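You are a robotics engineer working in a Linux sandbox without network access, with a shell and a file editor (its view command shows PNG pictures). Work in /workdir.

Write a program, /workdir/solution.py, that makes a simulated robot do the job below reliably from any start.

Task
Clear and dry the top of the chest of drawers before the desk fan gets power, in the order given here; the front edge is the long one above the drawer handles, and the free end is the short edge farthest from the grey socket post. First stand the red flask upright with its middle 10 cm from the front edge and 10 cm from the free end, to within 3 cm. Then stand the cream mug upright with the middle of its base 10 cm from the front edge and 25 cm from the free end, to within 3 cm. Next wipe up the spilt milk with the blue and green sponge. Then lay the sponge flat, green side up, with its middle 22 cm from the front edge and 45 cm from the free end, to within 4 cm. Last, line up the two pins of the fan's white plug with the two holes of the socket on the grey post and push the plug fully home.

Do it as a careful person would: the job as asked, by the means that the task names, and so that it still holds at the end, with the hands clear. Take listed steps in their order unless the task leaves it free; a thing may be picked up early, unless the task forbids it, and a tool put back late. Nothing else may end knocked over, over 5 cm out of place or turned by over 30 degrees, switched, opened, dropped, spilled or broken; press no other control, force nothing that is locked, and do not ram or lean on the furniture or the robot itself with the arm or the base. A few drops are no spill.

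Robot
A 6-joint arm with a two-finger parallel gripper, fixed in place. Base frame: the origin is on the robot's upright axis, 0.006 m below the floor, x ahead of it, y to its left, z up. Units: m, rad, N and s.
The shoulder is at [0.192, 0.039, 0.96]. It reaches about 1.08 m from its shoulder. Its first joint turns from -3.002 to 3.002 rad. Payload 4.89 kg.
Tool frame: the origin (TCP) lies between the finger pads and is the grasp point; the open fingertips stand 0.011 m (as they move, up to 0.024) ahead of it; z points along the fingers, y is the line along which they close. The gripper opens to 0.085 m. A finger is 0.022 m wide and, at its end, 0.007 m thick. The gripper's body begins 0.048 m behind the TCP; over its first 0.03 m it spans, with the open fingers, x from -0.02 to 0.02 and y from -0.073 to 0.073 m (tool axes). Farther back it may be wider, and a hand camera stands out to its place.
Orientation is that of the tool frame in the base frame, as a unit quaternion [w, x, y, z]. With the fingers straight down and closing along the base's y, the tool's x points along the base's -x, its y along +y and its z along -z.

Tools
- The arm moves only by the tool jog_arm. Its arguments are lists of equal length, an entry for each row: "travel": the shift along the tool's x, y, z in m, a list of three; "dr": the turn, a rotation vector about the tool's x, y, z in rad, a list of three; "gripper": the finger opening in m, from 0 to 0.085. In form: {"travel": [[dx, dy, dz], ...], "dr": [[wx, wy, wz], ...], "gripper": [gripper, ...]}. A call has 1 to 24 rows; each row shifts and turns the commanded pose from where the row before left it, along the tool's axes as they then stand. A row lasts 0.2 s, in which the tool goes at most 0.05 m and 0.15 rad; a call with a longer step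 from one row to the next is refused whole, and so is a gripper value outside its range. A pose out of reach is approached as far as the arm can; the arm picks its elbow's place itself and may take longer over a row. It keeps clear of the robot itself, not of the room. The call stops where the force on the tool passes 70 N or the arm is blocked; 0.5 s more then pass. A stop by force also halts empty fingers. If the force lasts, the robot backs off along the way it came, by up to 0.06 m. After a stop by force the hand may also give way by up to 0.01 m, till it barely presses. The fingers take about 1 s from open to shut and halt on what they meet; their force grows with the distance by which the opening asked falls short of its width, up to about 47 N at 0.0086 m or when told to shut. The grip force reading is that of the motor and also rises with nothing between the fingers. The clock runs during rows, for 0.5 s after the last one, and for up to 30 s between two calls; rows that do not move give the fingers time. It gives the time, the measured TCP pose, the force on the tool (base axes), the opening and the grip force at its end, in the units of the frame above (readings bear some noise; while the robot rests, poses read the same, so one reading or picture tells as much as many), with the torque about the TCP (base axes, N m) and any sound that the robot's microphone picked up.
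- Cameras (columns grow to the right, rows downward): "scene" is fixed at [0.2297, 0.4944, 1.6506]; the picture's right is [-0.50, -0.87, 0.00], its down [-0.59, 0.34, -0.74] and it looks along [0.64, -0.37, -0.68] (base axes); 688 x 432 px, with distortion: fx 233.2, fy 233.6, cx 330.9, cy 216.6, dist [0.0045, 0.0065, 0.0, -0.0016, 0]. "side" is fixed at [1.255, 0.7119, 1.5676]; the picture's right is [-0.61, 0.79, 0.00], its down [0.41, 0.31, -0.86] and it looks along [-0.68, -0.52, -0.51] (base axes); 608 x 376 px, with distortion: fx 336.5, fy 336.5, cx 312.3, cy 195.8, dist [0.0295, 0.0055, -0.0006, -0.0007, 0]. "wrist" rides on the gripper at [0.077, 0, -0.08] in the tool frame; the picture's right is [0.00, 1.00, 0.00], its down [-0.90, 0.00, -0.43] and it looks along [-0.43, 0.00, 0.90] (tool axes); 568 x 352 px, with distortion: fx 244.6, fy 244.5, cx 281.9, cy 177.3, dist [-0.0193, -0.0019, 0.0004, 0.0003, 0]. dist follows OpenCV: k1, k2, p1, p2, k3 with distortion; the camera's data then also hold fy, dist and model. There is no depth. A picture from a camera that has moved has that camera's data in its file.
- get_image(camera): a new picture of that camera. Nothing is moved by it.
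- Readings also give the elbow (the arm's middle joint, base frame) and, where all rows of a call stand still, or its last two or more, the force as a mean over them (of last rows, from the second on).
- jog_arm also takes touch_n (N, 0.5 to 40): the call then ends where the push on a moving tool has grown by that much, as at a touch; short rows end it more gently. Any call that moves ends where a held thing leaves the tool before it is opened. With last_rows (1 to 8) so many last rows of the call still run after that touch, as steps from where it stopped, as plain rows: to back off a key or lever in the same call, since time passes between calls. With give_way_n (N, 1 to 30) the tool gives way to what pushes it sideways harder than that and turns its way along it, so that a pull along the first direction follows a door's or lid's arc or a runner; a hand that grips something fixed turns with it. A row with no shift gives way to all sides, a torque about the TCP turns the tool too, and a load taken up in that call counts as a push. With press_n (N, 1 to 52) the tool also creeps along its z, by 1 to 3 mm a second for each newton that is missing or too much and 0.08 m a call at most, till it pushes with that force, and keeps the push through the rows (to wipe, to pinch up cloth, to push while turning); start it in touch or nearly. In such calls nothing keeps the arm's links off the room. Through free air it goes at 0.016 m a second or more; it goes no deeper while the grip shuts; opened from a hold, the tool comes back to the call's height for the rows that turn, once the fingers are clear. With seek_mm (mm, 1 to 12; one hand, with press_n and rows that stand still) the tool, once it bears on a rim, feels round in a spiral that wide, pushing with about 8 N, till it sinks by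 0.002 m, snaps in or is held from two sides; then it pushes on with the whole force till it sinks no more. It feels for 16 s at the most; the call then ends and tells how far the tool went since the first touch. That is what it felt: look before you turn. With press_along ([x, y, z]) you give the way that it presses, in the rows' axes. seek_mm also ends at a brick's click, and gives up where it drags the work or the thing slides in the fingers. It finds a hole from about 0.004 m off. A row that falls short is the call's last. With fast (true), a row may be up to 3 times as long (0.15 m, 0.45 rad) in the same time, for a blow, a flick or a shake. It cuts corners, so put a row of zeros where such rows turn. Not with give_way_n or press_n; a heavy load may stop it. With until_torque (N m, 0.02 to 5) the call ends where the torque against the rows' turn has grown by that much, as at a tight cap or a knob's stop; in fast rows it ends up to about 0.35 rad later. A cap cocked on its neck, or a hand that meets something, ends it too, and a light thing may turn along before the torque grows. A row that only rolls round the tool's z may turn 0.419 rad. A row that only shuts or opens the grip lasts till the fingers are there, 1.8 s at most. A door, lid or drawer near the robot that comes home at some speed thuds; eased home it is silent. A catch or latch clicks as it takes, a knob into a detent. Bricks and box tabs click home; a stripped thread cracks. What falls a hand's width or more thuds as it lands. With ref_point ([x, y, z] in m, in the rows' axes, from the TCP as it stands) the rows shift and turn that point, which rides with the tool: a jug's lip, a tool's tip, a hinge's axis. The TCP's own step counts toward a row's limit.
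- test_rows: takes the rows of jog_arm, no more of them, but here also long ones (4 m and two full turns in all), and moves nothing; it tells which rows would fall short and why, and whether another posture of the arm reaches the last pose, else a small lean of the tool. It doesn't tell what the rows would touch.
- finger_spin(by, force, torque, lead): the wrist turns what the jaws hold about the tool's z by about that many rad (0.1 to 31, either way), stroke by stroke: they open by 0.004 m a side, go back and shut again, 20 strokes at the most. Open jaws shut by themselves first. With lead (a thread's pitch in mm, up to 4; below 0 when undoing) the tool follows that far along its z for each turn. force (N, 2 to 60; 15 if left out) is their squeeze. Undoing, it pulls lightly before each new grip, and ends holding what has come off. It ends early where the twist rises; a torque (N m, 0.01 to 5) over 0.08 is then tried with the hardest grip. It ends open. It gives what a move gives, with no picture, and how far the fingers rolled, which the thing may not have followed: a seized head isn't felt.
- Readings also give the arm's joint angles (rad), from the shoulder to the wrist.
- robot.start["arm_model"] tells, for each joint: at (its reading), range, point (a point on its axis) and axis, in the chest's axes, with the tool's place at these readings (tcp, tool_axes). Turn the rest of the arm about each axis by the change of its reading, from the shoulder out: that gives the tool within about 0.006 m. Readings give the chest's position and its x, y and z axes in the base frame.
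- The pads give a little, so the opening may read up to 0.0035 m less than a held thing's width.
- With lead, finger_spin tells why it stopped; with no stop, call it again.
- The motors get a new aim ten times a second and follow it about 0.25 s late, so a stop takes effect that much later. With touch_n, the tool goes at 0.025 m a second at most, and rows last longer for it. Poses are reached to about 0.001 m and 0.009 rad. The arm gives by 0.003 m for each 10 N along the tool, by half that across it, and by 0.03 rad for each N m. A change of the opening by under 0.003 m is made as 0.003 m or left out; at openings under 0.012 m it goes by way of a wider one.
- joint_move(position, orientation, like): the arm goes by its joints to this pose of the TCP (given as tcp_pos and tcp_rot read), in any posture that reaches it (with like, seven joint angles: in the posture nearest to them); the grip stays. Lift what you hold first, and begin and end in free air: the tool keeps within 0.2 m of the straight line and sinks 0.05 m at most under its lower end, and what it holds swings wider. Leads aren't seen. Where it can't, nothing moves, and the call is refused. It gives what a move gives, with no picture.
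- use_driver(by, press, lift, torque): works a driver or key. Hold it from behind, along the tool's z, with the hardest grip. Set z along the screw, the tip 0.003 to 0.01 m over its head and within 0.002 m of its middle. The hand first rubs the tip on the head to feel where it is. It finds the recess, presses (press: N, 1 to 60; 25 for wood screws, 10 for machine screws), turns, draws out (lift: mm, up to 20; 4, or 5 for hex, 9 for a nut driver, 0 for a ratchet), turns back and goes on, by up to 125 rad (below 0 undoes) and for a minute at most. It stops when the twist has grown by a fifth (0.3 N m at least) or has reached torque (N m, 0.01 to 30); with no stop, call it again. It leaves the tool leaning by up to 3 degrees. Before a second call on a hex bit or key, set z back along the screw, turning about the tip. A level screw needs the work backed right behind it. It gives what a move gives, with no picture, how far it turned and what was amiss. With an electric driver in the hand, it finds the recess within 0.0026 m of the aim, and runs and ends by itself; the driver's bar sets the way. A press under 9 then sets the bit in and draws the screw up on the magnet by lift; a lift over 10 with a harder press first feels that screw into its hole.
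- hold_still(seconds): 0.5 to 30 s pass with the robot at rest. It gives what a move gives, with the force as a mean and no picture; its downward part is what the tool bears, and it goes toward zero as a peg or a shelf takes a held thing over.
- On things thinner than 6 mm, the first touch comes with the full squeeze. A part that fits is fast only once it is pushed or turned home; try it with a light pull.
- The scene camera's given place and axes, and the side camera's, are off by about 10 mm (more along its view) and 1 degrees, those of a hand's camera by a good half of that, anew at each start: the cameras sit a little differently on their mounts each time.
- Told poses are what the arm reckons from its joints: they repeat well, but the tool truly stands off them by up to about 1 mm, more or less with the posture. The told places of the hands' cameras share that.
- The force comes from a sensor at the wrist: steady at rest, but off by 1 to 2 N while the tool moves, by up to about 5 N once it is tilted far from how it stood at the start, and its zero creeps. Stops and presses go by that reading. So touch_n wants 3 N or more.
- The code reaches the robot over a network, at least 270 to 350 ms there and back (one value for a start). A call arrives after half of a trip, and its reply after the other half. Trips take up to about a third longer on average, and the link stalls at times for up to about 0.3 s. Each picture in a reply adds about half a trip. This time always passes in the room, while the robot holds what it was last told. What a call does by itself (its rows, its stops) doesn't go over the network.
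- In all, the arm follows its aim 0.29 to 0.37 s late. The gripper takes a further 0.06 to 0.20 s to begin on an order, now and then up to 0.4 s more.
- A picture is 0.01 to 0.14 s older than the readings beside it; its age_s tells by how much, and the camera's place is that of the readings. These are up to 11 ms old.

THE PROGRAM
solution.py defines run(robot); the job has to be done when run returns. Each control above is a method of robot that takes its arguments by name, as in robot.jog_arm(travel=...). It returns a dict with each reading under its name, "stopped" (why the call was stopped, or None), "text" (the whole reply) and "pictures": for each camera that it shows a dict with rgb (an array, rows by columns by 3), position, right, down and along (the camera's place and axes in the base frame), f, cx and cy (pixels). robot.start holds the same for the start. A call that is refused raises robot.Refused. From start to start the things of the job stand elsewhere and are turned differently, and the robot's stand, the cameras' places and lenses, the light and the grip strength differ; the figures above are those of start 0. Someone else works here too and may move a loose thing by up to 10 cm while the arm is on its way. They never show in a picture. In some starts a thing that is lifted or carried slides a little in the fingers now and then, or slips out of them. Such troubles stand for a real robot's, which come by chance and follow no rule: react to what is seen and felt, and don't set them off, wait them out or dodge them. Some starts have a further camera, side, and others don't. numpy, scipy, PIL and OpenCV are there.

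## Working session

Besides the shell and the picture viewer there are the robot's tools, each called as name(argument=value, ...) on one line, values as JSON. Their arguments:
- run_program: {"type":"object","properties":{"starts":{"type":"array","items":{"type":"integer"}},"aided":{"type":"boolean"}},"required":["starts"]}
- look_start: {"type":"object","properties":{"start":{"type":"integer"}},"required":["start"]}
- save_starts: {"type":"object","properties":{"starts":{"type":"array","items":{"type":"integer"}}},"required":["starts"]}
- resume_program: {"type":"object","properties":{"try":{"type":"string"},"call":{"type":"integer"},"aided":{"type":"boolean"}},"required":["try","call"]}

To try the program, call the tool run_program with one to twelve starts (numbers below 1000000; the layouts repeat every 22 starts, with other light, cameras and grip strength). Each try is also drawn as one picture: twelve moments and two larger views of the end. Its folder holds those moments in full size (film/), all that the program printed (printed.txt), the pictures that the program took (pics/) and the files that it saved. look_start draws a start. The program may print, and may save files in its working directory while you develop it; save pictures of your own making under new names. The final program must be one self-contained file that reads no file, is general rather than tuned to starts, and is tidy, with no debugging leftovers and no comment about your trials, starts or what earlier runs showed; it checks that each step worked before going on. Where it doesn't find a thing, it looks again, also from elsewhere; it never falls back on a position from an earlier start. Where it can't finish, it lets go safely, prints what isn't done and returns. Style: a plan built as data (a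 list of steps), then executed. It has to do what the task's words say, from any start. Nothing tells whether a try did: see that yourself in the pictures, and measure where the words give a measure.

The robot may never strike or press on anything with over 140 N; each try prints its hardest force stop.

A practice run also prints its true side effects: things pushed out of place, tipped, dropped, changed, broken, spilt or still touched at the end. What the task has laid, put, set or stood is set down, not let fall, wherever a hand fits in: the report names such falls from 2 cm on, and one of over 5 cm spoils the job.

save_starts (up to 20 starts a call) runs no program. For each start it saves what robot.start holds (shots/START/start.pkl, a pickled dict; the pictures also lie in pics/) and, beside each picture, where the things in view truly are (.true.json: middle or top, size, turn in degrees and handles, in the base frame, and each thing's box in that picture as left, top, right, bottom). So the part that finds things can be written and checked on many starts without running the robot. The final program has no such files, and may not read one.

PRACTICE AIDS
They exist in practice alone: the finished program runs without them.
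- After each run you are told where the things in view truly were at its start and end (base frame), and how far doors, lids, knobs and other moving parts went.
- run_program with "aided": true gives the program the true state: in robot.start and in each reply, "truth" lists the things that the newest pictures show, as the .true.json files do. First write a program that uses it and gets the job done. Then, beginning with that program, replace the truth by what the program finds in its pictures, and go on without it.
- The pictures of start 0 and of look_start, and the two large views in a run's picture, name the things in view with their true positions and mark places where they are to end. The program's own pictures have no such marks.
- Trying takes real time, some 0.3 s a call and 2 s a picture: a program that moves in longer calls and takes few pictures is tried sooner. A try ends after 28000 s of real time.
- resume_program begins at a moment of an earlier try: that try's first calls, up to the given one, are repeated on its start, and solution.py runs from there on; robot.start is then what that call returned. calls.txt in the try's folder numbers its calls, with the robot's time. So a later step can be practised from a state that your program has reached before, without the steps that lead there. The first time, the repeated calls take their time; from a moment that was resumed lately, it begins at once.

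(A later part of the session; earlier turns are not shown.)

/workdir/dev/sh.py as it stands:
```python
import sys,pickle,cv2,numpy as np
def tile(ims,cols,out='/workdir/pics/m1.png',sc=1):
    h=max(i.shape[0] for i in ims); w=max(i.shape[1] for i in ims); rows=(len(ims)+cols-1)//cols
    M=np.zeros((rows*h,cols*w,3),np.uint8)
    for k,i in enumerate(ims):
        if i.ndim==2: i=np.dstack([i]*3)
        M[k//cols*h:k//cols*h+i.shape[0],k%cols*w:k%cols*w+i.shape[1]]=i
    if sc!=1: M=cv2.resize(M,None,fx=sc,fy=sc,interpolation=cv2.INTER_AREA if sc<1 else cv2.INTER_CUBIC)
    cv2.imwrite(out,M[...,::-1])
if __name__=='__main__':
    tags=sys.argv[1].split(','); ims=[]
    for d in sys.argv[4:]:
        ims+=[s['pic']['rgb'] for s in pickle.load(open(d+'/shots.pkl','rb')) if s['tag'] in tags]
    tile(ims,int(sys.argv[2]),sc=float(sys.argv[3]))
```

```bash
cd /workdir && sed -n 330,520p src/60_job.py
```

```text
        return None

    def choose_plug_grasp(self, plug, cord):
        """Pose and opening to take the plug by its sides, clear of post and cord; if possible, ready to go in."""
        best = np.inf, None
        for yaw, lean, shift, cant, skew in itertools.product(
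                (-90, 90), range(-60, 61, 10), (0, 0.008, -0.008), sorted(range(-32, 33, 8), key=abs), (0, 10, -10, 20, -20)):
            axes = hand_down(np.radians(yaw), np.radians(lean))
            cost = abs(shift) * 60 + abs(axes[1, 2] + 0.38) / 2 + (cant ** 2 + 0.7 * skew ** 2 + 0.6 * abs(cant * skew)) / 150
            if cost > best[0]:
                continue
            askew = turn(UP * np.radians(skew)) @ axes @ turn([np.radians(cant), 0, 0])
            grasp = plug @ Pose(np.array([0, shift, 0.002]), askew).backed(0.016 - 0.0001 * abs(cant))
            opening = PLUG_OPENING + 0.0003 * (abs(skew) + abs(cant) / 2)
            too_low = max(self.top.height + 0.007 - grasp.of(hand_balls(opening)[:, :3])[:, 2].min(), 0)
            grasp = grasp.moved(UP * too_low)
            room = min(self.arm.room(grasp.backed(d), opening) for d in (0, 0.03, STANDOFF))
            if room < 0.002 or too_low > 0.008:
                continue
            x, y, z = np.abs(grasp.inverse().of(cord) + [0, 0, 0.1]).T
            pinched = np.sum((x < 0.012) & (y < opening / 2 + 0.005) & (z < 0.123))
            brushed = np.sum((x < 0.025) & (y < 0.07) & (z < 0.09))
            cost += 100 * max(0.01 - room, 0) + 500 * too_low + min(np.sqrt(pinched) / 2, 3) + np.sqrt(brushed) / 8
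            cost += sum(np.linalg.norm(turn_between(grasp.axes, tried)) < 0.25 for tried in self.plug_grasps)
            hold = squared(plug.inverse() @ grasp)
            if cost < best[0] and not self.can_insert(grasp, hold):
                cost += 2 if self.parking_pose(grasp, hold) else np.inf
            if cost < best[0]:
                best = cost, (grasp, opening)
                self.debug = round(cost, 2), round(np.degrees(self.slack_turn)), unwinding.debug, '|', yaw, lean, cant, skew, shift, round(room, 3), pinched, brushed, 'q6', round(roll_of(grasp), 1), 'park' * (not self.can_insert(grasp, hold))
        if not best[1]:
            raise Setback("there is no room to take the plug")
        return best[1]

    def take_plug(self):
        """Grip the plug by its sides. Tells whether it sits so that it can go into the socket."""
        arm = self.arm
        plug, cord = self.locate_plug()
        fan = arm.obstacles["clutter"]
        self.slack_turn = unwinding(plug, cord, fan.data[fan.query(plug.place)[1]])
        grasp, opening = self.choose_plug_grasp(plug, cord)
        LOG('hold', *self.debug, np.round(find_plug.debug, 2))
        arm.obstacles["cord"] = cKDTree(np.vstack([cord, plug.of(PLUG_THING.shape)]))
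        arm.grip(opening)
        arm.travel(grasp.backed(STANDOFF))
        del arm.obstacles["cord"]
        picture = self.photograph()
        LOG('last look', sample(picture.grey(), picture.project(plug.of(PLUG_BODY * 0.85))).mean())
        if sample(picture.grey(), picture.project(plug.of(PLUG_BODY * 0.85))).mean() < 0.9:
            raise Setback("the plug has moved")
        self.plug_grasps.append(grasp.axes)
        arm.follow([grasp.backed(0.04)], 0.01)
        if arm.follow([grasp], touch_n=6):
            raise Setback("the fingers met something on their way to the plug")
        plug = refind_plug(self.photograph(), plug) or plug
        if abs(plug.axes[:, 0] @ arm.pose.axes[:, 1]) < 0.85:
            raise Setback("the plug has tipped over between the fingers")
        self.held, self.hold = PLUG_THING, plug.inverse() @ arm.pose
        self.plug_way = [arm.pose, arm.pose.backed(0.015).moved(UP * 0.008)]
        arm.grip(0.0)
        arm.follow(self.plug_way[1:], 0.006)
        LOG('square', np.degrees(np.arccos(abs(self.hold.axes[0, 1]))).round(), arm.width, self.hold.place, self.hold.axes[:, 2].round(2), max(refind_plug.debug))
        if arm.width < PLUG[0] - 0.004:
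            raise Setback("the fingers did not close on the plug")
        square = arm.width < PLUG[0] + 0.0015
        self.hold = squared(self.hold) if square else self.hold
        return square and self.can_insert(arm.pose, self.hold)

    def check_plug_hold(self):
        """Make sure that the plug is still between the pads, and see whether it has slid."""
        if abs(self.arm.width - PLUG[0]) > 0.002:
            raise Setback("the plug has slipped in the fingers")
        plug = fit_held_plug(self.photograph(), self.arm.pose @ self.hold.inverse())
        LOG('held', *fit_held_plug.debug)
        if not plug:
            raise Setback("the plug has turned in the fingers")
        self.hold = plug.inverse() @ self.arm.pose

    def bring_plug(self, goal):
        """Take the plug to a pose of the tool, without far detours that would stretch the cord."""
        arm, start = self.arm, self.arm.pose
        straight = swing(start, goal)
        shifts = sorted(block([-0.12, -0.03, -0.03], [0.03, 0.06, 0.06], 0.03) @ self.top.axes, key=np.linalg.norm)
        turns = straight[len(straight) // 2].axes, start.axes, goal.axes
        detours = [[Pose((start.place + goal.place) / 2 + shift, axes)] for shift in shifts for axes in turns]
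        detours += [[start.moved(shift), goal.moved(shift)] for shift in shifts if shift[2] >= 0]
        arm.load = self.hold.inverse().of(PLUG_THING.shape)
        poses = arm.route(start, goal, [[]] + detours)
        if not poses:
            raise Setback("there is no free way for the plug")
        for first in range(0, len(poses), 4):
            arm.follow(poses[first:first + 4], 0.02)
            self.plug_way += poses[first:first + 4]
            self.photograph()

    def release_plug(self):
        self.held, self.arm.load = None, NOTHING
        self.arm.grip(max(self.arm.width, PLUG[0]) + 0.014)
        self.withdraw()

    def put_plug_back(self):
        """Take the plug back along the way it came, unless it has left the fingers."""
        if self.arm.width > PLUG[2] - 0.004:
            with contextlib.suppress(Setback):
                self.arm.follow(self.plug_way[:0:-1], 0.02)
                self.arm.follow(self.plug_way[:1], 0.004, touch_n=3)
        self.release_plug()

    def park_plug(self):
        """Stand the plug on its pins where it is easier to take.

        The cord springs back, so it is bent farther than that and eased again before the fingers open.
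        """
        arm, grasp = self.arm, self.plug_way[0]
        farthest = self.parking_pose(grasp, self.hold)
        if not farthest:
            raise Setback("there is no room to stand the plug")
        self.bring_plug(farthest.moved(UP * 0.02))
        plug = farthest @ self.hold.inverse()
        for share in (0.4, 0.3, 0.2, 0.1, 0):
            back = turn(UP * share * (roll_of(farthest) - roll_of(grasp)))
            self.plug_near = plug.place + share * (grasp.place - plug.place) * [1, 1, 0]
            eased = Pose(self.plug_near, back @ plug.axes) @ self.hold
            if min(arm.room(eased.backed(d), PLUG_OPENING) for d in (0, STANDOFF)) > 0.01:
                break
        self.bring_plug(eased.moved(UP * 0.015))
        arm.follow([eased.moved(-UP * 0.001)], 0.003, touch_n=3)
        self.release_plug()

    def press_in(self, **feel):
        """Push toward the socket. Tells whether the plug was heard to snap home."""
        arm = self.arm
        arm.jog([arm.pose] * 14, arm.pose, press_along=(self.top.along @ arm.pose.axes).tolist(), **feel)
        return "snap" in arm.reading["text"]

    def pin_depth(self):
        return PIN_LENGTH - ((self.seated() @ self.hold).place - self.arm.pose.place) @ self.top.along

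    def insert_plug(self):
        """Line the pins up with the holes, push them in and let go. Tells whether the plug has snapped home."""
        arm = self.arm
        for _ in range(4):
            if self.take_plug():
                break
            self.park_plug()
        else:
            raise Setback("the plug can't be taken so that it fits the socket")
        self.bring_plug(self.seated(PIN_LENGTH + 0.025) @ self.hold)
        for search in (5, 10):
            arm.follow([self.seated(PIN_LENGTH + 0.01) @ self.hold], 0.01)
            self.check_plug_hold()
            arm.follow([self.seated(PIN_LENGTH + 0.004) @ self.hold], 0.01)
            LOG('home', self.top.local((self.seated() @ self.hold).place))
            arm.follow([self.seated(PIN_LENGTH - 0.008) @ self.hold], 0.002, touch_n=4)
            snapped = self.press_in(press_n=45, seek_mm=search)
            if not snapped and self.pin_depth() > 0.005:
                snapped = self.press_in(press_n=52, give_way_n=2)
            if snapped or self.pin_depth() > 0.012:
                self.release_plug()
                return snapped
        raise Setback("the pins did not find the holes")

    def push_plug_home(self):
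        """Push on the plug's back with the shut fingers, till it snaps or is felt to be home."""
        arm, along = self.arm, self.top.along
        arm.grip(0.0)
        corner = arm.pose.of([np.copysign(0.011, along @ arm.pose.axes[:, 0]), 0, 0.024])
        home = arm.pose.moved(self.socket - along * PLUG[2] - corner)
        for _ in range(3):
            arm.follow([home.moved(-along * 0.025)], 0.015)
            if not arm.follow([home.moved(along * 0.005)], 0.003, touch_n=4):
                raise Setback("the plug has come out of the socket")
            gap = (home.place - arm.pose.place) @ along
            if self.press_in(press_n=52, give_way_n=2) or gap < 0.002:
                self.withdraw()
                return
        raise Setback("the plug does not go fully home")

    def plug_in(self):
        if not self.insert_plug():
            self.push_plug_home()
        picture = self.photograph()
        holes = find_holes(picture, self.top)
        if holes is not None and np.linalg.norm(holes.mean(axis=0) - picture.project(self.socket)) < 5:
            raise Setback("the plug has come out of the socket")
```

run_program(starts=[0,2,3,4,5,6], aided=true)

```text
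start 0: the program ran to its end; ended at 440 s after 201 calls; force stops 0; side effects: none; picture: runs/023_start0/film.png
truly, at the start (base frame, m): vacuum flask middle [0.52, 0.353, 1.053], turned 173.0 degrees; chest top top [0.633, 0.077, 0.926], turned -84.0 degrees; mug middle [0.494, -0.122, 0.974], turned -174.0 degrees; sponge middle [0.628, 0.156, 0.943]; desk fan plug middle [0.512, -0.303, 0.948], turned 53.0 degrees; socket middle [0.521, -0.4, 1.056], turned -174.0 degrees
truly, at the end (base frame, m): vacuum flask middle [0.463, 0.402, 1.053], turned 173.0 degrees; chest top top [0.633, 0.077, 0.926], turned -84.0 degrees; mug middle [0.471, 0.236, 0.974], turned -114.0 degrees; sponge middle [0.617, 0.065, 0.943]; desk fan plug middle [0.52, -0.386, 1.057], turned -174.0 degrees; socket middle [0.521, -0.4, 1.056], turned -174.0 degrees; desk fan cord middle [0.564, -0.292, 0.966]; desk fan middle [0.734, -0.178, 1.126], turned 116.0 degrees; desk fan vanes middle [0.772, -0.16, 1.191], turned to -0.0 degrees (shut 0.0, open 180.0); desk fan speed dial middle [0.797, -0.147, 0.974], turned to 0.0 degrees (shut 0.0, open 120.0)
truly, parts that move: desk fan vanes turns from 0 (shut) to 180 (open) degrees: -0 at the start, -0 to -0 on the way, -0 at the end; spray bottle trigger turns from 0 (shut) to 20 (open) degrees: -0 at the start, -0 to -0 on the way, -0 at the end; desk fan speed dial turns from 0 (shut) to 120 (open) degrees: 0 at the start, 0 to 0 on the way, 0 at the end; top chest drawer slides from 0 (shut) to 381 (open) mm: -0 at the start, -0 to -0 on the way, -0 at the end; second chest drawer slides from 0 (shut) to 381 (open) mm: 0 at the start, 0 to 0 on the way, 0 at the end
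Setback in trying to plug in the fan: stopped in row 1: the held thing left the tool; the commanded pose is now the measured one
All done.

start 2: the program ran to its end; ended at 428 s after 176 calls; force stops 0; side effects: none; picture: runs/023_start2/film.png
truly, at the start (base frame, m): vacuum flask middle [0.583, 0.057, 1.052], turned 69.0 degrees; chest top top [0.706, 0.016, 0.925], turned -84.0 degrees; mug middle [0.55, -0.166, 0.973], turned -174.0 degrees; sponge middle [0.89, 0.032, 0.941]; desk fan plug middle [0.595, -0.349, 0.947], turned -179.0 degrees; socket middle [0.595, -0.462, 1.055], turned -174.0 degrees; desk fan cord middle [0.636, -0.297, 0.969]; flask cup middle [0.583, 0.057, 1.157], turned 69.0 degrees
truly, at the end (base frame, m): vacuum flask middle [0.531, 0.34, 1.052], turned 100.0 degrees; chest top top [0.706, 0.016, 0.925], turned -84.0 degrees; mug middle [0.532, 0.18, 0.973], turned -144.0 degrees; sponge middle [0.685, 0.007, 0.941]; desk fan plug middle [0.593, -0.448, 1.055], turned -173.0 degrees; socket middle [0.595, -0.462, 1.055], turned -174.0 degrees; desk fan cord middle [0.637, -0.344, 0.978]; desk fan middle [0.807, -0.239, 1.125], turned 116.0 degrees; desk fan vanes middle [0.845, -0.221, 1.19], turned to -0.0 degrees (shut 0.0, open 180.0); desk fan speed dial middle [0.87, -0.208, 0.972], turned to 0.0 degrees (shut 0.0, open 120.0)
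truly, parts that move: desk fan vanes turns from 0 (shut) to 180 (open) degrees: -0 at the start, -0 to -0 on the way, -0 at the end; spray bottle trigger turns from 0 (shut) to 20 (open) degrees: -0 at the start, -0 to -0 on the way, -0 at the end; desk fan speed dial turns from 0 (shut) to 120 (open) degrees: 0 at the start, 0 to 0 on the way, 0 at the end; top chest drawer slides from 0 (shut) to 381 (open) mm: -0 at the start, -0 to -0 on the way, -0 at the end; second chest drawer slides from 0 (shut) to 381 (open) mm: 0 at the start, 0 to 0 on the way, 0 at the end
All done.

start 3: the program ran to its end; ended at 442 s after 197 calls; force stops 0; side effects: none; picture: runs/023_start3/film.png
truly, at the start (base frame, m): vacuum flask middle [0.525, 0.126, 1.051], turned -129.0 degrees; chest top top [0.685, -0.065, 0.925], turned -96.0 degrees; mug middle [0.508, -0.243, 0.972], turned 174.0 degrees; sponge middle [0.743, -0.077, 0.941]; desk fan plug middle [0.482, -0.383, 0.943], turned -152.0 degrees; socket middle [0.476, -0.509, 1.055], turned 174.0 degrees; flask cup middle [0.525, 0.126, 1.157], turned -129.0 degrees
truly, at the end (base frame, m): vacuum flask middle [0.583, 0.289, 1.051], turned -98.0 degrees; chest top top [0.685, -0.065, 0.925], turned -96.0 degrees; mug middle [0.555, 0.131, 0.972], turned -149.0 degrees; sponge middle [0.664, -0.072, 0.941]; desk fan plug middle [0.477, -0.495, 1.055], turned 174.0 degrees; socket middle [0.476, -0.509, 1.055], turned 174.0 degrees; desk fan cord middle [0.536, -0.398, 0.984]; desk fan middle [0.731, -0.336, 1.124], turned 104.0 degrees; desk fan vanes middle [0.771, -0.326, 1.19], turned to -0.0 degrees (shut 0.0, open 180.0); desk fan speed dial middle [0.799, -0.319, 0.972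], turned to 0.0 degrees (shut 0.0, open 120.0)
truly, parts that move: desk fan vanes turns from 0 (shut) to 180 (open) degrees: -0 at the start, -0 to -0 on the way, -0 at the end; spray bottle trigger turns from 0 (shut) to 20 (open) degrees: -0 at the start, -0 to -0 on the way, -0 at the end; desk fan speed dial turns from 0 (shut) to 120 (open) degrees: 0 at the start, 0 to 0 on the way, 0 at the end; top chest drawer slides from 0 (shut) to 381 (open) mm: -0 at the start, -0 to -0 on the way, -0 at the end; second chest drawer slides from 0 (shut) to 381 (open) mm: 0 at the start, 0 to 0 on the way, 0 at the end
Setback in trying to plug in the fan: stopped in row 5: the held thing left the tool; the commanded pose is now the measured one
All done.

start 4: the program ran to its end; ended at 418 s after 183 calls; force stops 0; side effects: none; picture: runs/023_start4/film.png
truly, at the start (base frame, m): vacuum flask middle [0.492, 0.25, 1.048], turned -151.0 degrees; chest top top [0.623, -0.006, 0.921], turned -84.0 degrees; mug middle [0.467, -0.19, 0.969], turned -174.0 degrees; sponge middle [0.729, 0.077, 0.937]; desk fan plug middle [0.476, -0.404, 0.941], turned 10.0 degrees; socket middle [0.509, -0.483, 1.051], turned -174.0 degrees; flask cup middle [0.492, 0.25, 1.153], turned -151.0 degrees; spray bottle trigger middle [0.696, 0.276, 1.146], turned to -0.0 degrees (shut 0.0, open 20.0); desk fan vanes middle [0.76, -0.244, 1.186], turned to -0.0 degrees (shut 0.0, open 180.0); spray bottle middle [0.706, 0.241, 1.056], turned -74.0 degrees; desk fan middle [0.723, -0.262, 1.121], turned 116.0 degrees
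truly, at the end (base frame, m): vacuum flask middle [0.452, 0.318, 1.048], turned -151.0 degrees; mug middle [0.458, 0.153, 0.969], turned -114.0 degrees; sponge middle [0.605, -0.019, 0.937]; desk fan plug middle [0.507, -0.469, 1.051], turned -175.0 degrees; socket middle [0.509, -0.483, 1.051], turned -174.0 degrees; desk fan cord middle [0.566, -0.386, 0.941]; desk fan middle [0.723, -0.262, 1.121], turned 116.0 degrees; desk fan vanes middle [0.76, -0.244, 1.186], turned to -0.0 degrees (shut 0.0, open 180.0); desk fan speed dial middle [0.786, -0.231, 0.968], turned to 0.0 degrees (shut 0.0, open 120.0)
truly, parts that move: spray bottle trigger turns from 0 (shut) to 20 (open) degrees: -0 at the start, -0 to -0 on the way, -0 at the end; desk fan vanes turns from 0 (shut) to 180 (open) degrees: -0 at the start, -0 to -0 on the way, -0 at the end; desk fan speed dial turns from 0 (shut) to 120 (open) degrees: 0 at the start, 0 to 0 on the way, 0 at the end; top chest drawer slides from 0 (shut) to 381 (open) mm: -0 at the start, -0 to -0 on the way, -0 at the end; second chest drawer slides from 0 (shut) to 381 (open) mm: 0 at the start, 0 to 0 on the way, 0 at the end
All done.

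start 5: the program ran to its end; ended at 485 s after 227 calls; force stops 0; side effects: none; picture: runs/023_start5/film.png
truly, at the start (base frame, m): vacuum flask middle [0.566, 0.009, 1.049], turned -51.0 degrees; chest top top [0.672, -0.151, 0.923], turned -96.0 degrees; mug middle [0.468, -0.318, 0.97], turned 174.0 degrees; sponge middle [0.694, -0.133, 0.939]; desk fan plug middle [0.44, -0.422, 0.942], turned -45.0 degrees; socket middle [0.463, -0.595, 1.053], turned 174.0 degrees; flask cup middle [0.566, 0.009, 1.155], turned -51.0 degrees; spray bottle trigger middle [0.801, 0.11, 1.148], turned to -0.0 degrees (shut 0.0, open 20.0)
truly, at the end (base frame, m): vacuum flask middle [0.569, 0.202, 1.049], turned -13.0 degrees; chest top top [0.672, -0.151, 0.923], turned -96.0 degrees; mug middle [0.538, 0.043, 0.97], turned -151.0 degrees; sponge middle [0.653, -0.159, 0.939]; desk fan plug middle [0.465, -0.582, 1.053], turned 174.0 degrees; socket middle [0.463, -0.595, 1.053], turned 174.0 degrees; desk fan cord middle [0.557, -0.503, 0.976]; desk fan middle [0.718, -0.422, 1.122], turned 104.0 degrees; desk fan vanes middle [0.758, -0.412, 1.188], turned to -0.0 degrees (shut 0.0, open 180.0)
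truly, parts that move: spray bottle trigger turns from 0 (shut) to 20 (open) degrees: -0 at the start, -0 to -0 on the way, -0 at the end; desk fan vanes turns from 0 (shut) to 180 (open) degrees: -0 at the start, -0 to -0 on the way, -0 at the end; desk fan speed dial turns from 0 (shut) to 120 (open) degrees: 0 at the start, 0 to 0 on the way, 0 at the end; top chest drawer slides from 0 (shut) to 381 (open) mm: -0 at the start, -0 to -0 on the way, -0 at the end; second chest drawer slides from 0 (shut) to 381 (open) mm: 0 at the start, 0 to 0 on the way, 0 at the end
Setback in trying to stand the flask at its spot: the flask has slipped in the fingers
Setback in trying to stand the mug at its spot: the mug has slipped in the fingers
All done.

start 6: the program ran to its end; ended at 518 s after 242 calls; force stops 0; side effects: none; picture: runs/023_start6/film.png
truly, at the start (base frame, m): vacuum flask middle [0.584, 0.124, 1.041], turned -12.0 degrees; chest top top [0.68, -0.026, 0.915], turned -93.0 degrees; mug middle [0.487, -0.195, 0.962], turned 177.0 degrees; sponge middle [0.707, 0.02, 0.931]; desk fan plug middle [0.462, -0.308, 0.936], turned -70.0 degrees; socket middle [0.492, -0.479, 1.045], turned 177.0 degrees; flask cup middle [0.584, 0.124, 1.147], turned -12.0 degrees
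truly, at the end (base frame, m): vacuum flask middle [0.559, 0.321, 1.041], turned 17.0 degrees; chest top top [0.68, -0.026, 0.915], turned -93.0 degrees; mug middle [0.535, 0.165, 0.962], turned -153.0 degrees; sponge middle [0.661, -0.034, 0.931]; desk fan plug middle [0.493, -0.466, 1.045], turned 176.0 degrees; socket middle [0.492, -0.479, 1.045], turned 177.0 degrees; desk fan cord middle [0.568, -0.368, 0.977]; desk fan middle [0.739, -0.295, 1.114], turned 107.0 degrees; desk fan vanes middle [0.778, -0.283, 1.18], turned to -0.0 degrees (shut 0.0, open 180.0); desk fan speed dial middle [0.806, -0.275, 0.962], turned to 0.0 degrees (shut 0.0, open 120.0)
truly, parts that move: desk fan vanes turns from 0 (shut) to 180 (open) degrees: -0 at the start, -0 to -0 on the way, -0 at the end; spray bottle trigger turns from 0 (shut) to 20 (open) degrees: -0 at the start, -0 to -0 on the way, -0 at the end; desk fan speed dial turns from 0 (shut) to 120 (open) degrees: 0 at the start, 0 to 0 on the way, 0 at the end; top chest drawer slides from 0 (shut) to 381 (open) mm: -0 at the start, -0 to -0 on the way, -0 at the end; second chest drawer slides from 0 (shut) to 381 (open) mm: 0 at the start, 0 to 0 on the way, 0 at the end
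Setback in trying to plug in the fan: stopped in row 5: the held thing left the tool; the commanded pose is now the measured one
All done.
```

```bash
cd /workdir && ls runs/023_start0 && cat runs/023_start0/printed.txt | head -20 | cut -c1-300; cat dev/lg; cat dev/rec.py | head -40
```

```text
calls.txt
film
film.png
log.txt
pics
printed.txt
rec.pkl
solution.py
Setback in trying to plug in the fan: stopped in row 1: the held thing left the tool; the commanded pose is now the measured one
All done.
#!/bin/sh
# lg START FROM_PATTERN N
d=$(ls -d /workdir/runs/*_start$1 | tail -1)
sed -n "/$2/,\$p" $d/log.txt | head -${3:-30} | sed 's/ M \[[^]]*\]//; s/  */ /g; s/the force on the tool changed by as much as was asked/TOUCH/' | cut -c1-${4:-150}
import sys,glob,pickle,numpy as np,cv2
sys.path.insert(0,'/workdir/dev')
import main as M
from sh import tile
np.set_printoptions(precision=3,suppress=True,linewidth=200)
def load(s,run='*'):
    d=sorted(glob.glob('/workdir/runs/%s_start%d/rec.pkl'%(run,s)))[-1]
    R=pickle.load(open(d,'rb')); R['pic']=lambda i:M.Picture(R['shots'][i]['pic'],R['lens']); R['dir']=d
    class F: start={'grip_width':.085}
    a=M.Arm(F); a.top=R['top']; a.obstacles={k:M.cKDTree(v) for k,v in R['obst'].items()}; R['arm']=a
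    return R
def truth(R,i):
    th={}
    for s in R['shots'][:i+1]:
        for t in s['truth'] or []: th[t['name']]=t
    return th
if __name__=='__main__':
    R=load(int(sys.argv[1])); tile([R['shots'][int(i)]['pic']['rgb'] for i in sys.argv[4:]],int(sys.argv[2]),sc=float(sys.argv[3]))
```

```bash
cd /workdir && for s in 0 3 6; do echo == $s; grep -n -B7 -A14 "held thing left" runs/023_start$s/log.txt | cut -c1-210 | grep -v PIC | head -24; done
```

```text
== 0
580-154 plug_in/insert_plug/take_plug t357 [0.7983 0.0697 0.0871] F [ 0.1 -0.3  0.9] M [ 0.02 -0.01  0.04] g 0.0463 0 q6 -0.21  
581-155 plug_in/insert_plug/take_plug t360 [0.8052 0.0767 0.0479] F [ 0.4 -0.7  1.1] M [0.09 0.04 0.05] g 0.0463 0 q6 -0.21 {'touch_n': 6} 
583-   > refind_plug at [0.8071 0.0791 0.0293] xyaw 137 nose 7.5 roll 0.3 zup 0.99
584-157 plug_in/insert_plug/take_plug/grip t363 [0.8052 0.0767 0.0481] F [-0.1 -0.6  1.4] M [ 0.06 -0.04  0.05] g 0.036 45 q6 -0.21  
585-158 plug_in/insert_plug/take_plug t365 [0.803  0.0738 0.0711] F [ 0.2 -0.9  0.8] M [0.1  0.03 0.04] g 0.0336 0 q6 -0.21  
586-square 0.0 0.0336 [-0.0001  0.0055  0.018 ] [-0.01 -0.33 -0.94] 0.9
587:159 plug_in/insert_plug/bring_plug t366 [0.8029 0.0738 0.0712] F [ 0.7 -0.2  1. ] M [0.01 0.09 0.03] g 0.0 35 q6 -0.23  ['stopped in row 1: the held thing left the tool; the commanded pose is now the measur
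588:!! Setback in trying to plug in the fan: stopped in row 1: the held thing left the tool; the commanded pose is now the measured one
589-160 let_go/put_plug_back/release_plug/grip t368 [0.8029 0.0739 0.0712] F [ 0.6 -0.2  1.1] M [0.02 0.07 0.03] g 0.0496 0 q6 -0.23  
590-161 let_go/put_plug_back/release_plug/withdraw t370 [0.7926 0.0637 0.1396] F [1.  0.  0.9] M [-0.01  0.13  0.02] g 0.0496 0 q6 -0.24  
591-162 let_go/put_plug_back/release_plug/withdraw/grip t372 [0.7927 0.0638 0.1395] F [0.9 0.3 1.2] M [-0.06  0.12  0.01] g 0.0853 0 q6 -0.24  
592-163 plug_in/insert_plug/take_plug/locate_plug/look_around_plug/look/travel t376 [0.801  0.0823 0.1634] F [ 0.  -0.5 -0.1] M [ 0.05 -0.02  0.01] g 0.0853 0 q6 1.27  
594-165 plug_in/insert_plug/take_plug/locate_plug/look_around_plug/look/travel t379 [0.748  0.0719 0.1575] F [ 1.  -1.8  1.7] M [ 0.29  0.08 -0.01] g 0.0853 0 q6 0.65  
596-167 plug_in/insert_plug/take_plug/locate_plug/look_around_plug/look/travel t383 [0.7816 0.0299 0.1483] F [0.3 0.1 1.5] M [-0.03  0.06  0.05] g 0.0853 0 q6 -0.62  
598-169 plug_in/insert_plug/take_plug/locate_plug/look_around_plug/look/travel t386 [0.8002 0.0692 0.1648] F [-0.1  0.2 -0.4] M [-0.05 -0.03  0.01] g 0.0853 0 q6 -0.96  
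600-171 plug_in/insert_plug/take_plug/locate_plug/look_around_plug/look/travel t389 [0.8025 0.0448 0.1566] F [ 0.6  0.4 -0.2] M [-0.07  0.07  0.03] g 0.0853 0 q6 -1.72  
602-   > find_plug at [0.7984 0.0824 0.0308] xyaw 128 nose 7.6 roll 0.3 zup 0.99
== 3
594-last look 1.0
595-158 plug_in/insert_plug/take_plug t364 [0.7937 0.0796 0.0864] F [1.1 0.3 0.4] M [-0.04  0.16  0.07] g 0.0464 0 q6 0.09  
596-159 plug_in/insert_plug/take_plug t366 [0.7829 0.0721 0.0477] F [ 0.5 -0.1  0.1] M [0.02 0.05 0.02] g 0.0464 0 q6 0.09 {'touch_n': 6} 
598-   > refind_plug at [0.7752 0.0668 0.0251] xyaw -56 nose 33.6 roll 0.8 zup 0.83
599-161 plug_in/insert_plug/take_plug/grip t369 [0.7826 0.0725 0.0479] F [ 0.4 -0.1 -0.2] M [0.05 0.06 0.02] g 0.0361 47 q6 0.09  
600:162 plug_in/insert_plug/take_plug t371 [0.7867 0.075  0.0708] F [0.6 0.6 1.3] M [-0.01  0.06  0.02] g 0.0 39 q6 0.09  ['stopped in row 5: the held thing left the tool; the commanded pose is now the measured
601:!! Setback in trying to plug in the fan: stopped in row 5: the held thing left the tool; the commanded pose is now the measured one
602-163 let_go/put_plug_back/release_plug/grip t373 [0.7869 0.0747 0.0708] F [ 0.5  0.2 -0.6] M [-0.02  0.11  0.03] g 0.0502 0 q6 0.09  
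603-164 let_go/put_plug_back/release_plug/withdraw t375 [0.805  0.087  0.1376] F [ 0.6 -0.1 -0.7] M [0.05 0.12 0.  ] g 0.0502 0 q6 0.08  
604-165 let_go/put_plug_back/release_plug/withdraw/grip t377 [0.805  0.087  0.1376] F [ 0.5  0.2 -0.6] M [0.01 0.11 0.01] g 0.0847 0 q6 0.08  
605-166 plug_in/insert_plug/take_plug/locate_plug/look_around_plug/look/travel t380 [0.7697 0.0714 0.1592] F [-0.2 -0.6 -0.5] M [ 0.09 -0.05  0.02] g 0.0847 0 q6 1.35  
607-168 plug_in/insert_plug/take_plug/locate_plug/look_around_plug/look/travel t383 [0.7153 0.0595 0.1541] F [-0.8 -1.3  0.5] M [ 0.21 -0.1   0.03] g 0.0847 0 q6 0.73  
609-170 plug_in/insert_plug/take_plug/locate_plug/look_around_plug/look/travel t387 [0.75   0.0189 0.1455] F [-0.4 -1.2  0.8] M [ 0.2  -0.04  0.09] g 0.0847 0 q6 -0.51  
611-172 plug_in/insert_plug/take_plug/locate_plug/look_around_plug/look/travel t390 [0.7464 0.0755 0.1518] F [-0.5 -0.3  0. ] M [ 0.04 -0.07  0.  ] g 0.0847 0 q6 -0.80  
613-174 plug_in/insert_plug/take_plug/locate_plug/look_around_plug/look/travel t393 [0.799  0.0322 0.1607] F [ 0.1 -0.4 -0.4] M [ 0.07 -0.03  0.05] g 0.0847 0 q6 -1.70  
615-   > find_plug at [0.7751 0.0598 0.027 ] xyaw -65 nose 32.8 roll 0.5 zup 0.84
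== 6
587-191 plug_in/insert_plug/take_plug t425 [0.716  0.0556 0.0862] F [-0.9 -0.6  1.5] M [ 0.08 -0.13  0.  ] g 0.0463 0 q6 1.34  
588-192 plug_in/insert_plug/take_plug t428 [0.7173 0.0537 0.0469] F [-1.2 -0.2  0.9] M [ 0.02 -0.18 -0.01] g 0.0463 0 q6 1.33 {'touch_n': 6} 
590-   > refind_plug at [0.7167 0.0551 0.0281] xyaw 57 nose 30.5 roll -1.2 zup 0.86
591-194 plug_in/insert_plug/take_plug/grip t431 [0.7173 0.0538 0.0471] F [-0.9 -0.2  1.2] M [ 0.   -0.17  0.  ] g 0.0359 53 q6 1.33  
592-195 plug_in/insert_plug/take_plug t432 [0.7172 0.0543 0.0698] F [-1.1 -0.1 -0.3] M [ 0.01 -0.16 -0.02] g 0.0359 54 q6 1.33  
593-square 1.0 0.0359 [-0.0013  0.0085  0.0168] [-0.   -0.52 -0.85] 0.79
594:196 plug_in/insert_plug/bring_plug t434 [0.729  0.0575 0.0777] F [-1.1 -0.3  0.3] M [ 0.04 -0.15  0.02] g 0.0 41 q6 0.87  ['stopped in row 5: the held thing left the tool; the commanded pose is now the meas
595:!! Setback in trying to plug in the fan: stopped in row 5: the held thing left the tool; the commanded pose is now the measured one
596-197 let_go/put_plug_back/release_plug/grip t436 [0.729  0.0575 0.0776] F [-1.  -0.3  0.6] M [ 0.04 -0.13  0.01] g 0.0499 0 q6 0.87  
597-198 let_go/put_plug_back/release_plug/withdraw t439 [0.721  0.0595 0.1469] F [-1.2 -0.8  0.1] M [ 0.09 -0.17  0.  ] g 0.0499 0 q6 0.89  
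598-199 let_go/put_plug_back/release_plug/withdraw/grip t440 [0.7211 0.0596 0.1479] F [-1.4 -0.7 -0.2] M [ 0.08 -0.19  0.02] g 0.0853 0 q6 0.89  
599-200 plug_in/insert_plug/take_plug/locate_plug/look_around_plug/look/travel t442 [0.7118 0.0583 0.1608] F [-1.  -0.6  0.9] M [ 0.08 -0.14 -0.01] g 0.0853 0 q6 1.41  
601-202 plug_in/insert_plug/take_plug/locate_plug/look_around_plug/look/travel t446 [0.6569 0.048  0.1565] F [-1.3 -1.   0.2] M [ 0.12 -0.17  0.08] g 0.0853 0 q6 0.83  
603-204 plug_in/insert_plug/take_plug/locate_plug/look_around_plug/look/travel t450 [0.6922 0.0068 0.147 ] F [-0.9 -0.3  0.8] M [ 0.05 -0.09  0.01] g 0.0853 0 q6 -0.47  
605-206 plug_in/insert_plug/take_plug/locate_plug/look_around_plug/look/travel t452 [0.7173 0.065  0.1527] F [-1.4 -0.1  0.8] M [-0.01 -0.2  -0.01] g 0.0853 0 q6 -0.77  
607-208 plug_in/insert_plug/take_plug/locate_plug/look_around_plug/look/travel t456 [0.74   0.0213 0.1621] F [-0.2 -0.6  0.7] M [ 0.08 -0.04 -0.01] g 0.0853 0 q6 -1.67  
609-   > find_plug at [0.7245 0.0483 0.0288] xyaw 67 nose 29.3 roll -0.0 zup 0.87
```

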